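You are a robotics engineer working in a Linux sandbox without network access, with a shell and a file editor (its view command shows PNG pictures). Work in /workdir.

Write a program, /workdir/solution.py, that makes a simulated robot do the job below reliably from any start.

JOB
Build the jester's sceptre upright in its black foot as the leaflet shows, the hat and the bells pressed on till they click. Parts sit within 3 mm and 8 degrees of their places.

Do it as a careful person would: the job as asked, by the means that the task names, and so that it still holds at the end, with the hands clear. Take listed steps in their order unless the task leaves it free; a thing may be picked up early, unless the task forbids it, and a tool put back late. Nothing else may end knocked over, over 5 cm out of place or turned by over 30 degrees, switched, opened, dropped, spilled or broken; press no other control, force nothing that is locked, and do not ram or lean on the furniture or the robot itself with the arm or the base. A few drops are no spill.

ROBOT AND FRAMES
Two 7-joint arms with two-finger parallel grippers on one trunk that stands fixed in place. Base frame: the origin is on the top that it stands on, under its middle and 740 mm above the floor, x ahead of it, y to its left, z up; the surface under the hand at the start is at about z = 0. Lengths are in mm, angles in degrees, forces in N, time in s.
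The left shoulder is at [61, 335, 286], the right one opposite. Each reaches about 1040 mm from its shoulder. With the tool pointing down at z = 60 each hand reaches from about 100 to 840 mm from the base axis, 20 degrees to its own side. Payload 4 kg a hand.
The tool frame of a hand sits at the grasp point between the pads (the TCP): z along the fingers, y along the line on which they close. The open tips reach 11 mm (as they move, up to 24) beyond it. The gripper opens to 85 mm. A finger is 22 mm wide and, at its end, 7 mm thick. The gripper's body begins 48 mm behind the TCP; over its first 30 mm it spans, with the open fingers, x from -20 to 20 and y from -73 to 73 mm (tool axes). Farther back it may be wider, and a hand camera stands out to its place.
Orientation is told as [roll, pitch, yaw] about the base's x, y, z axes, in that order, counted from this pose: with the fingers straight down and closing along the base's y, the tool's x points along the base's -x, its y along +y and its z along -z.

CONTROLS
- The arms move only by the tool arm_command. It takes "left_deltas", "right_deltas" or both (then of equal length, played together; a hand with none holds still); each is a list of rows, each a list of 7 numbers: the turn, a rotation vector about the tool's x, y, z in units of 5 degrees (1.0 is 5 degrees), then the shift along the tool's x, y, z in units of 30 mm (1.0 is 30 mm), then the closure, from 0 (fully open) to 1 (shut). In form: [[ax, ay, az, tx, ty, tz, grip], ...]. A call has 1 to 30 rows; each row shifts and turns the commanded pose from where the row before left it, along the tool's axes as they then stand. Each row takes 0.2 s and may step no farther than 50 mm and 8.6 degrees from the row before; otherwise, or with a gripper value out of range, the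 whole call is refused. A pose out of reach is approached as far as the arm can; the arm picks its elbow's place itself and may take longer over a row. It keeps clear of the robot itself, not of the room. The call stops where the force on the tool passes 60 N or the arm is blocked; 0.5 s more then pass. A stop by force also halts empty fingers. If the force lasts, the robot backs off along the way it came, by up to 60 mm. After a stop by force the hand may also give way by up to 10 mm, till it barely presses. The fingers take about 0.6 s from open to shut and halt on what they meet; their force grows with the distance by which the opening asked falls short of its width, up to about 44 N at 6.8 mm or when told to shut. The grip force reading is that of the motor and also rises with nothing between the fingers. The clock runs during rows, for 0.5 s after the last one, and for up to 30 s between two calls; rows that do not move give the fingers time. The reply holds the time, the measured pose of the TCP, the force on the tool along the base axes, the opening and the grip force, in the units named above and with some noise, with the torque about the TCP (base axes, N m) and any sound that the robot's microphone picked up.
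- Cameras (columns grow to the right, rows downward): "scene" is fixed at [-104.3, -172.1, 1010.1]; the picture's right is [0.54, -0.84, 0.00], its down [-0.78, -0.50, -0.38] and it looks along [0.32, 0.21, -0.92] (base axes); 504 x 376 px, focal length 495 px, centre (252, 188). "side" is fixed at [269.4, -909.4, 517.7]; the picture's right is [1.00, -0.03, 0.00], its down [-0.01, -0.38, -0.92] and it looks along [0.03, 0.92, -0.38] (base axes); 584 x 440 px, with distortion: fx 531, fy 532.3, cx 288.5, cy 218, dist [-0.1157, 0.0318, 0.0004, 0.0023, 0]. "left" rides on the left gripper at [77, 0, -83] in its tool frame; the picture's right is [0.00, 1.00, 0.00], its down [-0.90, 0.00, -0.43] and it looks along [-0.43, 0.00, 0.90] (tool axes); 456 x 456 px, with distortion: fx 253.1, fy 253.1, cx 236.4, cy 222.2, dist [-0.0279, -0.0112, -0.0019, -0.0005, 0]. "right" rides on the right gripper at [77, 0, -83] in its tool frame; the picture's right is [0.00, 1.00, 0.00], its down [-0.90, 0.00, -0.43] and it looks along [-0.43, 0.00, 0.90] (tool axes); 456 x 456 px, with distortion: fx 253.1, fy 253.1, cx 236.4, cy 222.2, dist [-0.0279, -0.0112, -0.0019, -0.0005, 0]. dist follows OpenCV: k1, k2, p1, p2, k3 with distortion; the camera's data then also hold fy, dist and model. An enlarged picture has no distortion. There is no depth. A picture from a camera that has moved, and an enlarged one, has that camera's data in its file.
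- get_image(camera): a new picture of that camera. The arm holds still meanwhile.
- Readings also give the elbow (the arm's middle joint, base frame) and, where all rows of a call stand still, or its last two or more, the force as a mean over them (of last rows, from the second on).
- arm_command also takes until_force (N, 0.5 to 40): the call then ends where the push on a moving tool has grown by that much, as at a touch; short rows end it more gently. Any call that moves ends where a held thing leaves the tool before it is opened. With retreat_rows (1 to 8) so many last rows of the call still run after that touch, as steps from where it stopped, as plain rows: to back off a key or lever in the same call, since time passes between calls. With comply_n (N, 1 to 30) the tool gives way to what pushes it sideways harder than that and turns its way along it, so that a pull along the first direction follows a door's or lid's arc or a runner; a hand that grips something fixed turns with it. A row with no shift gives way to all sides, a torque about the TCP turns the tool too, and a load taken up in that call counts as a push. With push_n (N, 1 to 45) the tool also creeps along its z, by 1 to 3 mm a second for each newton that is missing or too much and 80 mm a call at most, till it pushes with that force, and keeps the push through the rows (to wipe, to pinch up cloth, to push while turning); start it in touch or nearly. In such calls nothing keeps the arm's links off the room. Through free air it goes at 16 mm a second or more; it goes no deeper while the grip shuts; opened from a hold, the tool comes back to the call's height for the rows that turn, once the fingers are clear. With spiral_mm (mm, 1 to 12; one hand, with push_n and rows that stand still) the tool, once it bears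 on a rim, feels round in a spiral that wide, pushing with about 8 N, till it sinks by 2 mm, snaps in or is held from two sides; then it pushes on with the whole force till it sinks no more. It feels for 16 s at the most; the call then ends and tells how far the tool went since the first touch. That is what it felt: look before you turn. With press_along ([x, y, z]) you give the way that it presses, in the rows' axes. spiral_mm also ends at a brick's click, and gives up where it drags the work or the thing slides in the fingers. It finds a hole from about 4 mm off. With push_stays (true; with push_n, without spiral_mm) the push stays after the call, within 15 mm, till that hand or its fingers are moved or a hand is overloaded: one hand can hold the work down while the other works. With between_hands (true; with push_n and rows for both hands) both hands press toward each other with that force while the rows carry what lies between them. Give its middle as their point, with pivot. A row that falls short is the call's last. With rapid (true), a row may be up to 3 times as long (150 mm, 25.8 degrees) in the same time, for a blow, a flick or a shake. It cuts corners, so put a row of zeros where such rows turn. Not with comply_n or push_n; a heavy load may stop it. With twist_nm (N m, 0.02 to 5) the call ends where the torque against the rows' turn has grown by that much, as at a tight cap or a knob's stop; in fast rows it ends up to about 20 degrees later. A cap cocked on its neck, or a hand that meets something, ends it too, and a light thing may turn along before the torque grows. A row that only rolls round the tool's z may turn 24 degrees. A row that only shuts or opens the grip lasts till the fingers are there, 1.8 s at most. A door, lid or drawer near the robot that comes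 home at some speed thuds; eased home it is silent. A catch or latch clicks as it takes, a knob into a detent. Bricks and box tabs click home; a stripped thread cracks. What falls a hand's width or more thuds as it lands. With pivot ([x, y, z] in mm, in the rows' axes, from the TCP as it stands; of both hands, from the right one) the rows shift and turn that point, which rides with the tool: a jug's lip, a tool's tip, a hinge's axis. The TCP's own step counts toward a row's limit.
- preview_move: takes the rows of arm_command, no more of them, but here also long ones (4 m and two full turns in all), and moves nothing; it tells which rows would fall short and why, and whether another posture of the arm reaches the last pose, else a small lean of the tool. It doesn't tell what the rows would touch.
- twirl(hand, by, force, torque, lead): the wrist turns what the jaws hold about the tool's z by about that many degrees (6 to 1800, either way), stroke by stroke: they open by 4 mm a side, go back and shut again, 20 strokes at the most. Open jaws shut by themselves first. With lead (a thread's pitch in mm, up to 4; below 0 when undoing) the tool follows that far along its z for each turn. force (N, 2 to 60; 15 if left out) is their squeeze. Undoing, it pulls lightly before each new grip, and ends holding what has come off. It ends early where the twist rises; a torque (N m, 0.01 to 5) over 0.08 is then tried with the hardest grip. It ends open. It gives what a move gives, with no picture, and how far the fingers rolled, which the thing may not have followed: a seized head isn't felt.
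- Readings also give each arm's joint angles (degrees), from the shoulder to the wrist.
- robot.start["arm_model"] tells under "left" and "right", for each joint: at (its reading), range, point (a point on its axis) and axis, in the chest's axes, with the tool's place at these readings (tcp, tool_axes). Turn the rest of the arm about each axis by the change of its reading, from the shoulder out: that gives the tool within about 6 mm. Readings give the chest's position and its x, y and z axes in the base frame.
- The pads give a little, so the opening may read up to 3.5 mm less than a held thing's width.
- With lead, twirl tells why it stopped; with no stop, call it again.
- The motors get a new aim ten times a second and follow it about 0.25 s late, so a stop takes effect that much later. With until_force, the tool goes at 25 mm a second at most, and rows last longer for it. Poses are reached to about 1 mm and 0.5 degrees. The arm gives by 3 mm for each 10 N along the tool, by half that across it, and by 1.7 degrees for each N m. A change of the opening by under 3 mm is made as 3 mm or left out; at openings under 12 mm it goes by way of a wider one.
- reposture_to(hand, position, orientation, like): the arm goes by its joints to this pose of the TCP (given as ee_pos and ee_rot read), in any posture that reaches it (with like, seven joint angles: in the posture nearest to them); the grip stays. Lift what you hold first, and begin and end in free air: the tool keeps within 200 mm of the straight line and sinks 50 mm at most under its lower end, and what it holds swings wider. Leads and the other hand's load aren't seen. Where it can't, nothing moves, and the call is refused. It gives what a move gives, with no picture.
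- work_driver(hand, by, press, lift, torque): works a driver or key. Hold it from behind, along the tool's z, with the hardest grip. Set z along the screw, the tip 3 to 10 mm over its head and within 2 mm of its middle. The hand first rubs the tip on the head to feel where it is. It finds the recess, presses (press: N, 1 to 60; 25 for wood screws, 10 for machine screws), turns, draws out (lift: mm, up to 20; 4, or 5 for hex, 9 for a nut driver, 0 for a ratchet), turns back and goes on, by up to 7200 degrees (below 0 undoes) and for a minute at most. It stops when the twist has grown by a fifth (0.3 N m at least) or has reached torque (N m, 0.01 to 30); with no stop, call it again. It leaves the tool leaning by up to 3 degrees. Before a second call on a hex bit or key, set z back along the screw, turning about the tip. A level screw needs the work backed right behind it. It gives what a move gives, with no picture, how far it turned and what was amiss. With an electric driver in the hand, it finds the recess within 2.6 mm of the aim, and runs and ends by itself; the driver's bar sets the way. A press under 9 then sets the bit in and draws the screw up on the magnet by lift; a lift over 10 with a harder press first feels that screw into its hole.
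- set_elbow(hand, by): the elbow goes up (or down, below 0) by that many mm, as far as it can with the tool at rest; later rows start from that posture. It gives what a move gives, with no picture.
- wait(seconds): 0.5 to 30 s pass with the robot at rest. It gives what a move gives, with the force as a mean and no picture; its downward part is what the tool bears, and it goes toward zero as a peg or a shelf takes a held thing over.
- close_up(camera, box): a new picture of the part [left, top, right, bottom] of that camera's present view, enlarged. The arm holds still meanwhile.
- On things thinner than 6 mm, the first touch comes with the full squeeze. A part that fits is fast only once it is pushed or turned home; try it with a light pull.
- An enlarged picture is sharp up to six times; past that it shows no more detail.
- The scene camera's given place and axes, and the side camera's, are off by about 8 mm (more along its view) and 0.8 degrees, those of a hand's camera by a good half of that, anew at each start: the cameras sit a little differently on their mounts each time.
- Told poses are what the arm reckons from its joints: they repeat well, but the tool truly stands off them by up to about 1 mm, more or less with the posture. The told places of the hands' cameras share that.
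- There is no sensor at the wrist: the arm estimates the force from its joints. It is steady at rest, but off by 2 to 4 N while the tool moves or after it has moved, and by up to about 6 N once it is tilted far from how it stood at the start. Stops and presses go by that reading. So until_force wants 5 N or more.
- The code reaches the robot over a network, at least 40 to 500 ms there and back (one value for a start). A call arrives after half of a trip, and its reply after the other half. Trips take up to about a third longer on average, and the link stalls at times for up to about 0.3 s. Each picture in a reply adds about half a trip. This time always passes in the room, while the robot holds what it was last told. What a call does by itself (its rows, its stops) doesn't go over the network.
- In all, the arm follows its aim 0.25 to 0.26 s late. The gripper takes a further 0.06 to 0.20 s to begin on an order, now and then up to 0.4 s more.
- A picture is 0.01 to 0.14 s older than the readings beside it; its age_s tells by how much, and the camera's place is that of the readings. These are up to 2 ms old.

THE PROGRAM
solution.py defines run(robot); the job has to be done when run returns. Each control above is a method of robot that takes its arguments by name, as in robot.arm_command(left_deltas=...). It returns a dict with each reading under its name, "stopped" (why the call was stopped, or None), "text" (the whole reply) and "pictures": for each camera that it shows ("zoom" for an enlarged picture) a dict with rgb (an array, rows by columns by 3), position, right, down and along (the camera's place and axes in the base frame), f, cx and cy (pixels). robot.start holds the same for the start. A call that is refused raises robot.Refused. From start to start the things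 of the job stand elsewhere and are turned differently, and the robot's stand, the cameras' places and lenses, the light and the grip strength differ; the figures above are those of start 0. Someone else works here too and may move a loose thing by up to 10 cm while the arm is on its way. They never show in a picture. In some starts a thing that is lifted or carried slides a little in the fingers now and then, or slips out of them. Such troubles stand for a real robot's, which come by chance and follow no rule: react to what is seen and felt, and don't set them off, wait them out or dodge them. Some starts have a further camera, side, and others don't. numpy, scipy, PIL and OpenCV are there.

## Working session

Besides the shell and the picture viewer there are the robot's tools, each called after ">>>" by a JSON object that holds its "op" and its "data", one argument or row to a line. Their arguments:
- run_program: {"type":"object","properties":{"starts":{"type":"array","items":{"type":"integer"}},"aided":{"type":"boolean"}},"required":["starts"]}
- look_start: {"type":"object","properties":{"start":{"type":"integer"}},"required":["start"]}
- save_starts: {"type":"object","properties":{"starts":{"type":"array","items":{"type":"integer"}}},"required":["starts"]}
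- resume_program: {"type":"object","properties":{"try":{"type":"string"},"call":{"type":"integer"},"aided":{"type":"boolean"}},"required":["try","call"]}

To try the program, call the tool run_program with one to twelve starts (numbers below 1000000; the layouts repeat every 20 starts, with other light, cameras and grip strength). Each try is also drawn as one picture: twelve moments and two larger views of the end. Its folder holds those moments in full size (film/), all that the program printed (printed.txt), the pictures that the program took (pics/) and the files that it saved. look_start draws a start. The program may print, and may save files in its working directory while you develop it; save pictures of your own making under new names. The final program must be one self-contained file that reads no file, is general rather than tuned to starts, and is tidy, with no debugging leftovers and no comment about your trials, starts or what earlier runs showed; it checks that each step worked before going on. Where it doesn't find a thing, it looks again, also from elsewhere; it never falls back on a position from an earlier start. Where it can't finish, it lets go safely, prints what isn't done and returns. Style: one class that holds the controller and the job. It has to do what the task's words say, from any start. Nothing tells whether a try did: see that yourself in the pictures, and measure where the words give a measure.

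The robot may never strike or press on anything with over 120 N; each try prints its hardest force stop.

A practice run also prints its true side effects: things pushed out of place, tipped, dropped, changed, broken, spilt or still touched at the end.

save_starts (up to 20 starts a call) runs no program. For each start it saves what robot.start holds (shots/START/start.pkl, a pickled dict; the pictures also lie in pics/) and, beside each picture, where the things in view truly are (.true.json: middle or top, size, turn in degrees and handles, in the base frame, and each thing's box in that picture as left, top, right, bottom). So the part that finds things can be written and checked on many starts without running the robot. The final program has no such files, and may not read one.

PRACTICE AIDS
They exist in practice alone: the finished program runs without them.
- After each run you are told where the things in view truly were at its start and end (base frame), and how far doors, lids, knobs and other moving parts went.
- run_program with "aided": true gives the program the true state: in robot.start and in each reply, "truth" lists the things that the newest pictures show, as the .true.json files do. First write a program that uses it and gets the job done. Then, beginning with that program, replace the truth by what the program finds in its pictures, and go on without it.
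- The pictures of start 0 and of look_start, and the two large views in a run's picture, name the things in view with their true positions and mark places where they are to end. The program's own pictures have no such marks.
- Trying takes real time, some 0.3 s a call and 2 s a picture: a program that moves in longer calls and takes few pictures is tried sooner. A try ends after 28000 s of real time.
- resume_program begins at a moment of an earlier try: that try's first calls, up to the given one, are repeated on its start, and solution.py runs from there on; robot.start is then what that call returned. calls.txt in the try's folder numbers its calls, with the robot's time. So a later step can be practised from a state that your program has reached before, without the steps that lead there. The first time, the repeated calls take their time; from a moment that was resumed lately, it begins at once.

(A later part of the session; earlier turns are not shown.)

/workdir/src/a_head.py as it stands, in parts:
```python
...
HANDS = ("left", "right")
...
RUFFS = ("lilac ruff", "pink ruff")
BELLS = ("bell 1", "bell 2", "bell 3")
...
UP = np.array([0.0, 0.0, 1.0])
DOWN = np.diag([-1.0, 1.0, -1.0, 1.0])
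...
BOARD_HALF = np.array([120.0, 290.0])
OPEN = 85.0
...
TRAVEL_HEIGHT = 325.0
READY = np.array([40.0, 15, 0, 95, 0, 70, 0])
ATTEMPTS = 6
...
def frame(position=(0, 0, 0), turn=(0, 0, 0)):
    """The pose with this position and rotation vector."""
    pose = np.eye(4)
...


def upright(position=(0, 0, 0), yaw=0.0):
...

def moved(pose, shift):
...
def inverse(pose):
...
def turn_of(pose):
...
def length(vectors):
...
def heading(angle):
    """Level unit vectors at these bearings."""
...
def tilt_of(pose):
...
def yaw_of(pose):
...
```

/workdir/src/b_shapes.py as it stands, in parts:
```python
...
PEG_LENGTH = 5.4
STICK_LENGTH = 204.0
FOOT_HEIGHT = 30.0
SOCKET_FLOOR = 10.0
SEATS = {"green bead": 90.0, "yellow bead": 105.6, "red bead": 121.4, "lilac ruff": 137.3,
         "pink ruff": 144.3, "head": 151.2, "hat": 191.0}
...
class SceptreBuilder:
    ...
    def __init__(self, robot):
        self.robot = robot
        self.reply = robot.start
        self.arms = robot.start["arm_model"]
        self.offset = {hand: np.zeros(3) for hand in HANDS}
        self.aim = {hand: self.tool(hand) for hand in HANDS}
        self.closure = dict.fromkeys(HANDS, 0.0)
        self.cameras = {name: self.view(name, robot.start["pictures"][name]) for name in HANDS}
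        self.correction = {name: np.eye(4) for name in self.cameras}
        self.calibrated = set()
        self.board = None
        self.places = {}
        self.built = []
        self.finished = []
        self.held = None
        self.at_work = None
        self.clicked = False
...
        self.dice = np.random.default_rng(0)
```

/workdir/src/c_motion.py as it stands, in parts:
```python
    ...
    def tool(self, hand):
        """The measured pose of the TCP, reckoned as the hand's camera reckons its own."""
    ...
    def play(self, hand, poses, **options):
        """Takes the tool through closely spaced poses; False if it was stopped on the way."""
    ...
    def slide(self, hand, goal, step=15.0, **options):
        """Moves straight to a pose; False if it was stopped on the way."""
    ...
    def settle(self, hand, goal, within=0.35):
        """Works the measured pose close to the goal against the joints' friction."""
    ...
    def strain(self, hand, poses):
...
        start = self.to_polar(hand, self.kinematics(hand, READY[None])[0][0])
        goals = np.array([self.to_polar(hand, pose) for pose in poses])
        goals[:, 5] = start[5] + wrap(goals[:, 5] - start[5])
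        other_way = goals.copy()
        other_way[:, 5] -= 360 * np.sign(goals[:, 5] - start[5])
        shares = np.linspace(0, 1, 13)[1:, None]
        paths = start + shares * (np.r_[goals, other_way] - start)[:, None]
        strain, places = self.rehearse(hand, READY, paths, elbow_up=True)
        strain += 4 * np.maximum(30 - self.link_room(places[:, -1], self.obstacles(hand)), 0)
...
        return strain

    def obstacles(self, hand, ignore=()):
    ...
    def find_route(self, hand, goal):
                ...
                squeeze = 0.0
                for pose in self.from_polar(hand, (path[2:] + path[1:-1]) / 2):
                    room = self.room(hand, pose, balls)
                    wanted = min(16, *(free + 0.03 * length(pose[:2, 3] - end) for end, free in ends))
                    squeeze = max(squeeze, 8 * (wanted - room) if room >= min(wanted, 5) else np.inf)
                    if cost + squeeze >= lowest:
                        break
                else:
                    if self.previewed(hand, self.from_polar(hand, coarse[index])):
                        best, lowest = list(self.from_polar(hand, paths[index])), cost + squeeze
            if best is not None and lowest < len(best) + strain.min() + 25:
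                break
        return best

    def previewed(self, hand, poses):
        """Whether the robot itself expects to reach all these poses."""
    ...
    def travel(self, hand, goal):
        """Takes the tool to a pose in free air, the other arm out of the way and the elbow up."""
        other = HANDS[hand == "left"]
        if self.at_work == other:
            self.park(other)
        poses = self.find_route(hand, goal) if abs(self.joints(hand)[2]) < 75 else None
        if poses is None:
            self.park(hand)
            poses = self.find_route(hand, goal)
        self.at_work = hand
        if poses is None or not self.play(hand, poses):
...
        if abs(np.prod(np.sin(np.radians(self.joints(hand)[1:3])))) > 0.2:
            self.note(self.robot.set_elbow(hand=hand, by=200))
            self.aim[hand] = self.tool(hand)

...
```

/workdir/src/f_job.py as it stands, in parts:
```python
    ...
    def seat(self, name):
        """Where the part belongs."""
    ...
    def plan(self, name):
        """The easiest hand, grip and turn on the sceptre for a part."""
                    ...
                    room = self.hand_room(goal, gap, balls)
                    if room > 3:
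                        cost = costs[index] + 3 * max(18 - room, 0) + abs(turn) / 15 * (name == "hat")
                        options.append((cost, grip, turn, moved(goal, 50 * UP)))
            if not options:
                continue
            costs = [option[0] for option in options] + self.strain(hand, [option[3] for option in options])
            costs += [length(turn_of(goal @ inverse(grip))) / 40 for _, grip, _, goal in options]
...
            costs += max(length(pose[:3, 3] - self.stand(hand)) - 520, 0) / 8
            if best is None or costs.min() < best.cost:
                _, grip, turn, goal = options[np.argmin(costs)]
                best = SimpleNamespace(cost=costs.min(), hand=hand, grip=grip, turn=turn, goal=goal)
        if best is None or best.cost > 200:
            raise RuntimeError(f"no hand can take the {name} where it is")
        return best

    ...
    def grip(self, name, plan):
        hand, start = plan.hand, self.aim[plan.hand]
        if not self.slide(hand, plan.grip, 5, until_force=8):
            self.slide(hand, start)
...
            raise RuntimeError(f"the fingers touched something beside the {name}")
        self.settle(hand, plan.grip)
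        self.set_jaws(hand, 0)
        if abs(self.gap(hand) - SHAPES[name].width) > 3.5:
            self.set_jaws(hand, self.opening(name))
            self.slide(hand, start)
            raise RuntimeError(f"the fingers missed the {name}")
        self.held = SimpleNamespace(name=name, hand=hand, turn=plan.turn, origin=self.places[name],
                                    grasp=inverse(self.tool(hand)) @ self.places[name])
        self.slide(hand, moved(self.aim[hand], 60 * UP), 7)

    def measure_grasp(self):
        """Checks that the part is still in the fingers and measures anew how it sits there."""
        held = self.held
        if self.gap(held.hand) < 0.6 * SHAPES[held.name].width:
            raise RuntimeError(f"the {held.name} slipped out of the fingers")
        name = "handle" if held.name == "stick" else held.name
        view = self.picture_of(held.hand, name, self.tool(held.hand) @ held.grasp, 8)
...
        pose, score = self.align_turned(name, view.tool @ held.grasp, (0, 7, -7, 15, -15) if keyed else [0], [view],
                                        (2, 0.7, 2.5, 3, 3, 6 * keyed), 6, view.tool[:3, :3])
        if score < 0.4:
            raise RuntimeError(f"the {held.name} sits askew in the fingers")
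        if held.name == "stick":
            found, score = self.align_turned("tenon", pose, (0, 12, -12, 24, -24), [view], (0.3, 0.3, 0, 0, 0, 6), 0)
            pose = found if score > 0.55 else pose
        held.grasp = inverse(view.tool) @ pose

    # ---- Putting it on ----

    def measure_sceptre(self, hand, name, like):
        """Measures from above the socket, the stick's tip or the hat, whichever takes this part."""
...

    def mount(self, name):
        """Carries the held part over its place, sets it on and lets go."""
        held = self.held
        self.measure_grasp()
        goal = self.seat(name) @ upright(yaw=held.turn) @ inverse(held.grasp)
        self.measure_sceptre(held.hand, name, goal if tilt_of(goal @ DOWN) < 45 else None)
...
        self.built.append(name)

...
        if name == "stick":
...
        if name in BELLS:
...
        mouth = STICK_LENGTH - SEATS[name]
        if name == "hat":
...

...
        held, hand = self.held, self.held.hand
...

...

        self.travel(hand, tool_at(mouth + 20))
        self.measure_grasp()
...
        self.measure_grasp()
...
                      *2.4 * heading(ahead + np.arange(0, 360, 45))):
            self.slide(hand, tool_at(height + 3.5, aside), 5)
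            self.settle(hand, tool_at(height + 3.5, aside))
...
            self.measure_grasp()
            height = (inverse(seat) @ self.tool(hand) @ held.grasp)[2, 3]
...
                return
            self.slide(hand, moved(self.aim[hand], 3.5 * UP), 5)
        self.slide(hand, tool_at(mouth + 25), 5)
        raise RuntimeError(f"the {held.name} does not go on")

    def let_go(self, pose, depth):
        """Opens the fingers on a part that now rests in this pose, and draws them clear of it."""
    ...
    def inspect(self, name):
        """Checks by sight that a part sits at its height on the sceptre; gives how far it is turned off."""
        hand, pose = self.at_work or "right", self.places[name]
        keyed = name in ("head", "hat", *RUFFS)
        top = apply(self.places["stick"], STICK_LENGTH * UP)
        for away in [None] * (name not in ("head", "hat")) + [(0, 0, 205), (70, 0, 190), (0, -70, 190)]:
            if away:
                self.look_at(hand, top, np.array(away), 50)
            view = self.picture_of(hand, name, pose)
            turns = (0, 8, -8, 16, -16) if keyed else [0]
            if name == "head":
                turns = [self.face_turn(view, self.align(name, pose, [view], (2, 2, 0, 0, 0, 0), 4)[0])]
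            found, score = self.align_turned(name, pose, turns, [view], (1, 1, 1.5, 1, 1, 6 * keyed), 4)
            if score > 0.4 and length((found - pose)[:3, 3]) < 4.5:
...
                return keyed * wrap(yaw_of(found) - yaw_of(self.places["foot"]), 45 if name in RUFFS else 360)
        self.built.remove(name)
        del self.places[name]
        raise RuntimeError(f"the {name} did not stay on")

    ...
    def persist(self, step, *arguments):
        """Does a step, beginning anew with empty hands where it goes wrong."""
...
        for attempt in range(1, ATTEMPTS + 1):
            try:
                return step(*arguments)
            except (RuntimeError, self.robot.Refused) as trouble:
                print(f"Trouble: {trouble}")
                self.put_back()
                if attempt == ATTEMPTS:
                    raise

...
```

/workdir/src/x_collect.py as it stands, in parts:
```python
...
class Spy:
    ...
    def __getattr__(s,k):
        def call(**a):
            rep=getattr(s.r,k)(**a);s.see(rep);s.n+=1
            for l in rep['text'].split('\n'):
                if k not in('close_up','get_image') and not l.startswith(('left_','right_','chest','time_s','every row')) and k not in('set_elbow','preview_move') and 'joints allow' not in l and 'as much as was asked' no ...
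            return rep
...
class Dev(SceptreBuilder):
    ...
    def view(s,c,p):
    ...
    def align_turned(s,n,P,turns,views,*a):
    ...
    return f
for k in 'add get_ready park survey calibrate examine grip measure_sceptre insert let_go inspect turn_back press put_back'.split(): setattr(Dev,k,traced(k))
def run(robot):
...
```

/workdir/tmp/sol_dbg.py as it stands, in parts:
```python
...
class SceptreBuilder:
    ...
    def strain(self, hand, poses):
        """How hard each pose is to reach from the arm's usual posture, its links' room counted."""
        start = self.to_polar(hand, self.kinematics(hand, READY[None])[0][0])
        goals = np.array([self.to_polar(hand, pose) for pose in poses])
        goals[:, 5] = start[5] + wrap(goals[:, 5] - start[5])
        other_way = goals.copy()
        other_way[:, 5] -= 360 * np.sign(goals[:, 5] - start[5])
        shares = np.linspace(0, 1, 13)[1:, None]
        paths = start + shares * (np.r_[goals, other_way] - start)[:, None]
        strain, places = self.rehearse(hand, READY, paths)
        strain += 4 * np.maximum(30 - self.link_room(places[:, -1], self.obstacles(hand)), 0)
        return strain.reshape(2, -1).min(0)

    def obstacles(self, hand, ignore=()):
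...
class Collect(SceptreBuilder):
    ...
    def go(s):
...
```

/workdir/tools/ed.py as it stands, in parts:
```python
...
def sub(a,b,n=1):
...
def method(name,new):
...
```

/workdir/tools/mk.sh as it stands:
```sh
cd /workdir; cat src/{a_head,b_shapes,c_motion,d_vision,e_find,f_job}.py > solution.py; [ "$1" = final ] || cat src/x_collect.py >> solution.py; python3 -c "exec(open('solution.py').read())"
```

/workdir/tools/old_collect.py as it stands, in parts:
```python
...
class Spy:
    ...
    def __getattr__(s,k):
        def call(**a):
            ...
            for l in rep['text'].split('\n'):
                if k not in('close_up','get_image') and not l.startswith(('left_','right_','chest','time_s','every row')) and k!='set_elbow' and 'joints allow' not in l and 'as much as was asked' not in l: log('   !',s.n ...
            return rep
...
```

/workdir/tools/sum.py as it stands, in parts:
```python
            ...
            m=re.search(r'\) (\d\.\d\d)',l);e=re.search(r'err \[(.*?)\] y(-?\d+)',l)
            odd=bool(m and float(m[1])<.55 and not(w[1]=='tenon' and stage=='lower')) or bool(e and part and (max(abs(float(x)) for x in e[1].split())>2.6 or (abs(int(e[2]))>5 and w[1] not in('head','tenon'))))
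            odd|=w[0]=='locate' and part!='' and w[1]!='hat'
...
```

```bash
cd /workdir && cat > tmp/e.py <<'E'
exec(open('tools/ed.py').read())
sub('''        self.clicked = False
        self.dice''','''        self.clicked = False
        self.setbacks = {hand: [] for hand in HANDS}
        self.dice''')
sub('''        """How hard each pose is to reach from the arm's usual posture, its links' room counted."""
''','''        """How hard each pose is to reach from the arm's usual posture, its links' room and setbacks counted."""
''')
sub('''        return strain.reshape(2, -1).min(0)
''','''        strain = strain.reshape(2, -1).min(0)
        for failed in self.setbacks[hand]:
            strain += 50 * ((length((poses - failed)[:, :2, 3]) < 40) & (length(turn_of(poses @ inverse(failed))) < 25))
        return strain
''')
sub('if strain[index] < 2 or self.previewed(','if self.previewed(')
sub('''        if poses is None:
            raise RuntimeError(f"the {hand} hand finds no clear way")
        if not self.play(hand, poses):
            raise RuntimeError(f"the {hand} hand was stopped on its way")
''','''        if poses is None or not self.play(hand, poses):
            self.setbacks[hand].append(goal)
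            raise RuntimeError(f"the {hand} hand " + ("was stopped on its way" if poses else "finds no clear way"))
''')
sub('''            self.slide(hand, start)
            raise RuntimeError(f"the fingers touched''','''            self.slide(hand, start)
            self.setbacks[hand].append(plan.grip)
            raise RuntimeError(f"the fingers touched''')
sub('costs += 6 * (hand != self.at_work)','costs += 6 * (hand != self.at_work) + 15 * len(self.setbacks[hand])')
sub('''        for attempt in range(1, ATTEMPTS + 1):''','''        self.setbacks = {hand: [] for hand in HANDS}
        for attempt in range(1, ATTEMPTS + 1):''')
sub('''        keyed = name in ("head", "hat", *RUFFS)
        pose, score = self.align_turned(name, view.tool''','''        keyed = name in ("hat", *RUFFS)
        pose, score = self.align_turned(name, view.tool''')
method('mount','''
    def mount(self, name):
        """Carries the held part over its place, sets it on and lets go."""
        held = self.held
        self.measure_grasp()
        goal = self.seat(name) @ upright(yaw=held.turn) @ inverse(held.grasp)
        self.measure_sceptre(held.hand, name, goal if tilt_of(goal @ DOWN) < 45 else None)
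        self.insert(self.seat(name) @ upright(yaw=held.turn))
        self.built.append(name)

    def way_in(self):
        """Heights over its seat at which the held part first meets it, is let go, and counts as on."""
        name = self.held.name
        if name == "stick":
            return FOOT_HEIGHT - SOCKET_FLOOR, -1.5, 4
        if name in BELLS:
            return PEG_LENGTH, 0, PEG_LENGTH - 2.3
        mouth = STICK_LENGTH - SEATS[name]
        if name == "hat":
            return mouth, 3, 7
        lowest = max(mouth - self.held.grasp[2, 3] - PALM_DEPTH, 0.3)
        return mouth, lowest, lowest + 10
''')
sub('OPEN = 85.0\n','OPEN = 85.0\nPALM_DEPTH = 45.0\n')
method('lower','''
    def insert(self, seat):
        """Lowers the held part onto a seat, feeling round for the way in where it is blocked, and lets go."""
        held, hand = self.held, self.held.hand
        mouth = height = self.way_in()[0]

        def tool_at(over, aside=(0, 0, 0)):
            return moved(seat @ frame(over * UP), aside) @ inverse(held.grasp)

        self.travel(hand, tool_at(mouth + 20))
        self.measure_grasp()
        self.slide(hand, tool_at(mouth + 8), 5, until_force=8)
        self.measure_grasp()
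        self.clicked, ahead = False, yaw_of(self.aim[hand] @ DOWN)
        for aside in (*np.zeros((2, 3)), *1.3 * heading(ahead + np.array([0, 180, 90, 270])),
                      *2.4 * heading(ahead + np.arange(0, 360, 45))):
            self.slide(hand, tool_at(height + 3.5, aside), 5)
            self.settle(hand, tool_at(height + 3.5, aside))
            self.slide(hand, tool_at(self.way_in()[1], aside), np.clip(mouth / 12, 1.2, 3), until_force=6)
            self.measure_grasp()
            height = (inverse(seat) @ self.tool(hand) @ held.grasp)[2, 3]
            if height < self.way_in()[2] or self.clicked:
                self.let_go(seat, mouth - height)
                return
            self.slide(hand, moved(self.aim[hand], 3.5 * UP), 5)
        self.slide(hand, tool_at(mouth + 25), 5)
        raise RuntimeError(f"the {held.name} does not go on")
''')
sub('''                self.places[name] = found
                return keyed''','''                self.places[name] = found if keyed else pose
                return keyed''')
sub('''        self.clicked = False
        try:
            self.lower(held.origin, 20, -1, 4)
        except RuntimeError:
            self.slide(held.hand, moved(self.aim[held.hand], -60 * UP), 3, until_force=6)
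        self.let_go(held.origin, 25)
''','''        if held.name == "stick":
            self.insert(held.origin)
            return
        self.travel(held.hand, moved(held.origin, 25 * UP) @ inverse(held.grasp))
        self.slide(held.hand, moved(self.aim[held.hand], -32 * UP), 2, until_force=6)
        self.let_go(held.origin, 25)
''')
sub('measure_sceptre lower let_go','measure_sceptre insert let_go')
sub("and k!='set_elbow'","and k not in('set_elbow','preview_move')")
E
python3 tmp/e.py && bash tools/mk.sh && sed -i "s/stage=='lower'/stage=='insert'/" tools/sum.py; grep -h "preview" runs/013*/log.txt | cut -c1-200 | head -3; grep -n -B3 -A8 "bell 1 96" runs/013_start34/log.txt | cut -c1-130
```

```text
   ! 240 preview_move left hand would fall short: row 1, 2, 3 (row 1: the arm would meet the other arm; short by 4.0 mm and 3.0 degrees; another posture of the arm reaches the last pose)
   ! 241 preview_move left hand would fall short: row 1, 2 (row 1: the arm would meet the other arm; short by 3.0 mm and 3.0 degrees; another posture of the arm reaches the last pose)
   ! 242 preview_move left hand would fall short: row 1, 2 (row 1: the arm would meet the other arm; short by 3.0 mm and 3.0 degrees; another posture of the arm reaches the last pose)
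180-    fit bell 1 95 (199.4,-118.7,257.1 y-0.0 t0.5) 0.89 err [0.4 1.3 0.6] y-0 T0
181-  let_go #337 (199.6,-118.0,255.2 y0.0 t0.0) 5.4 (199.3,-118.7,257.1 y0.0 t0.5) 16.3
182-  inspect #339 bell 1
183:    fit bell 1 96 (199.0,-117.2,255.4 y0.0 t0.1) 0.53 err [ 1.   1.8 -1.1] y0 T0
184-  press #340 bell 1
185-   ! 357 arm_command heard: snap
186-  inspect #358 bell 1
187-    fit bell 1 97 (198.9,-117.9,254.9 y-0.0 t0.0) 0.61 err [ 0.9  2.1 -0.6] y-0 T0
188- add #359 bell 2
189-  examine #360 left bell 2 (247.8,-232.8,37.4 y-90.0 t180.0)
190-    fit bell 2 99 (248.1,-231.1,10.9 y0.0 t0.0) 1.00 err [ 1.1  1.9 -0.6] y0 T0
191-    fit bell 2 100 (248.2,-231.1,10.9 y-0.0 t0.0) 0.87 err [ 1.2  1.9 -0.6] y-0 T0
```

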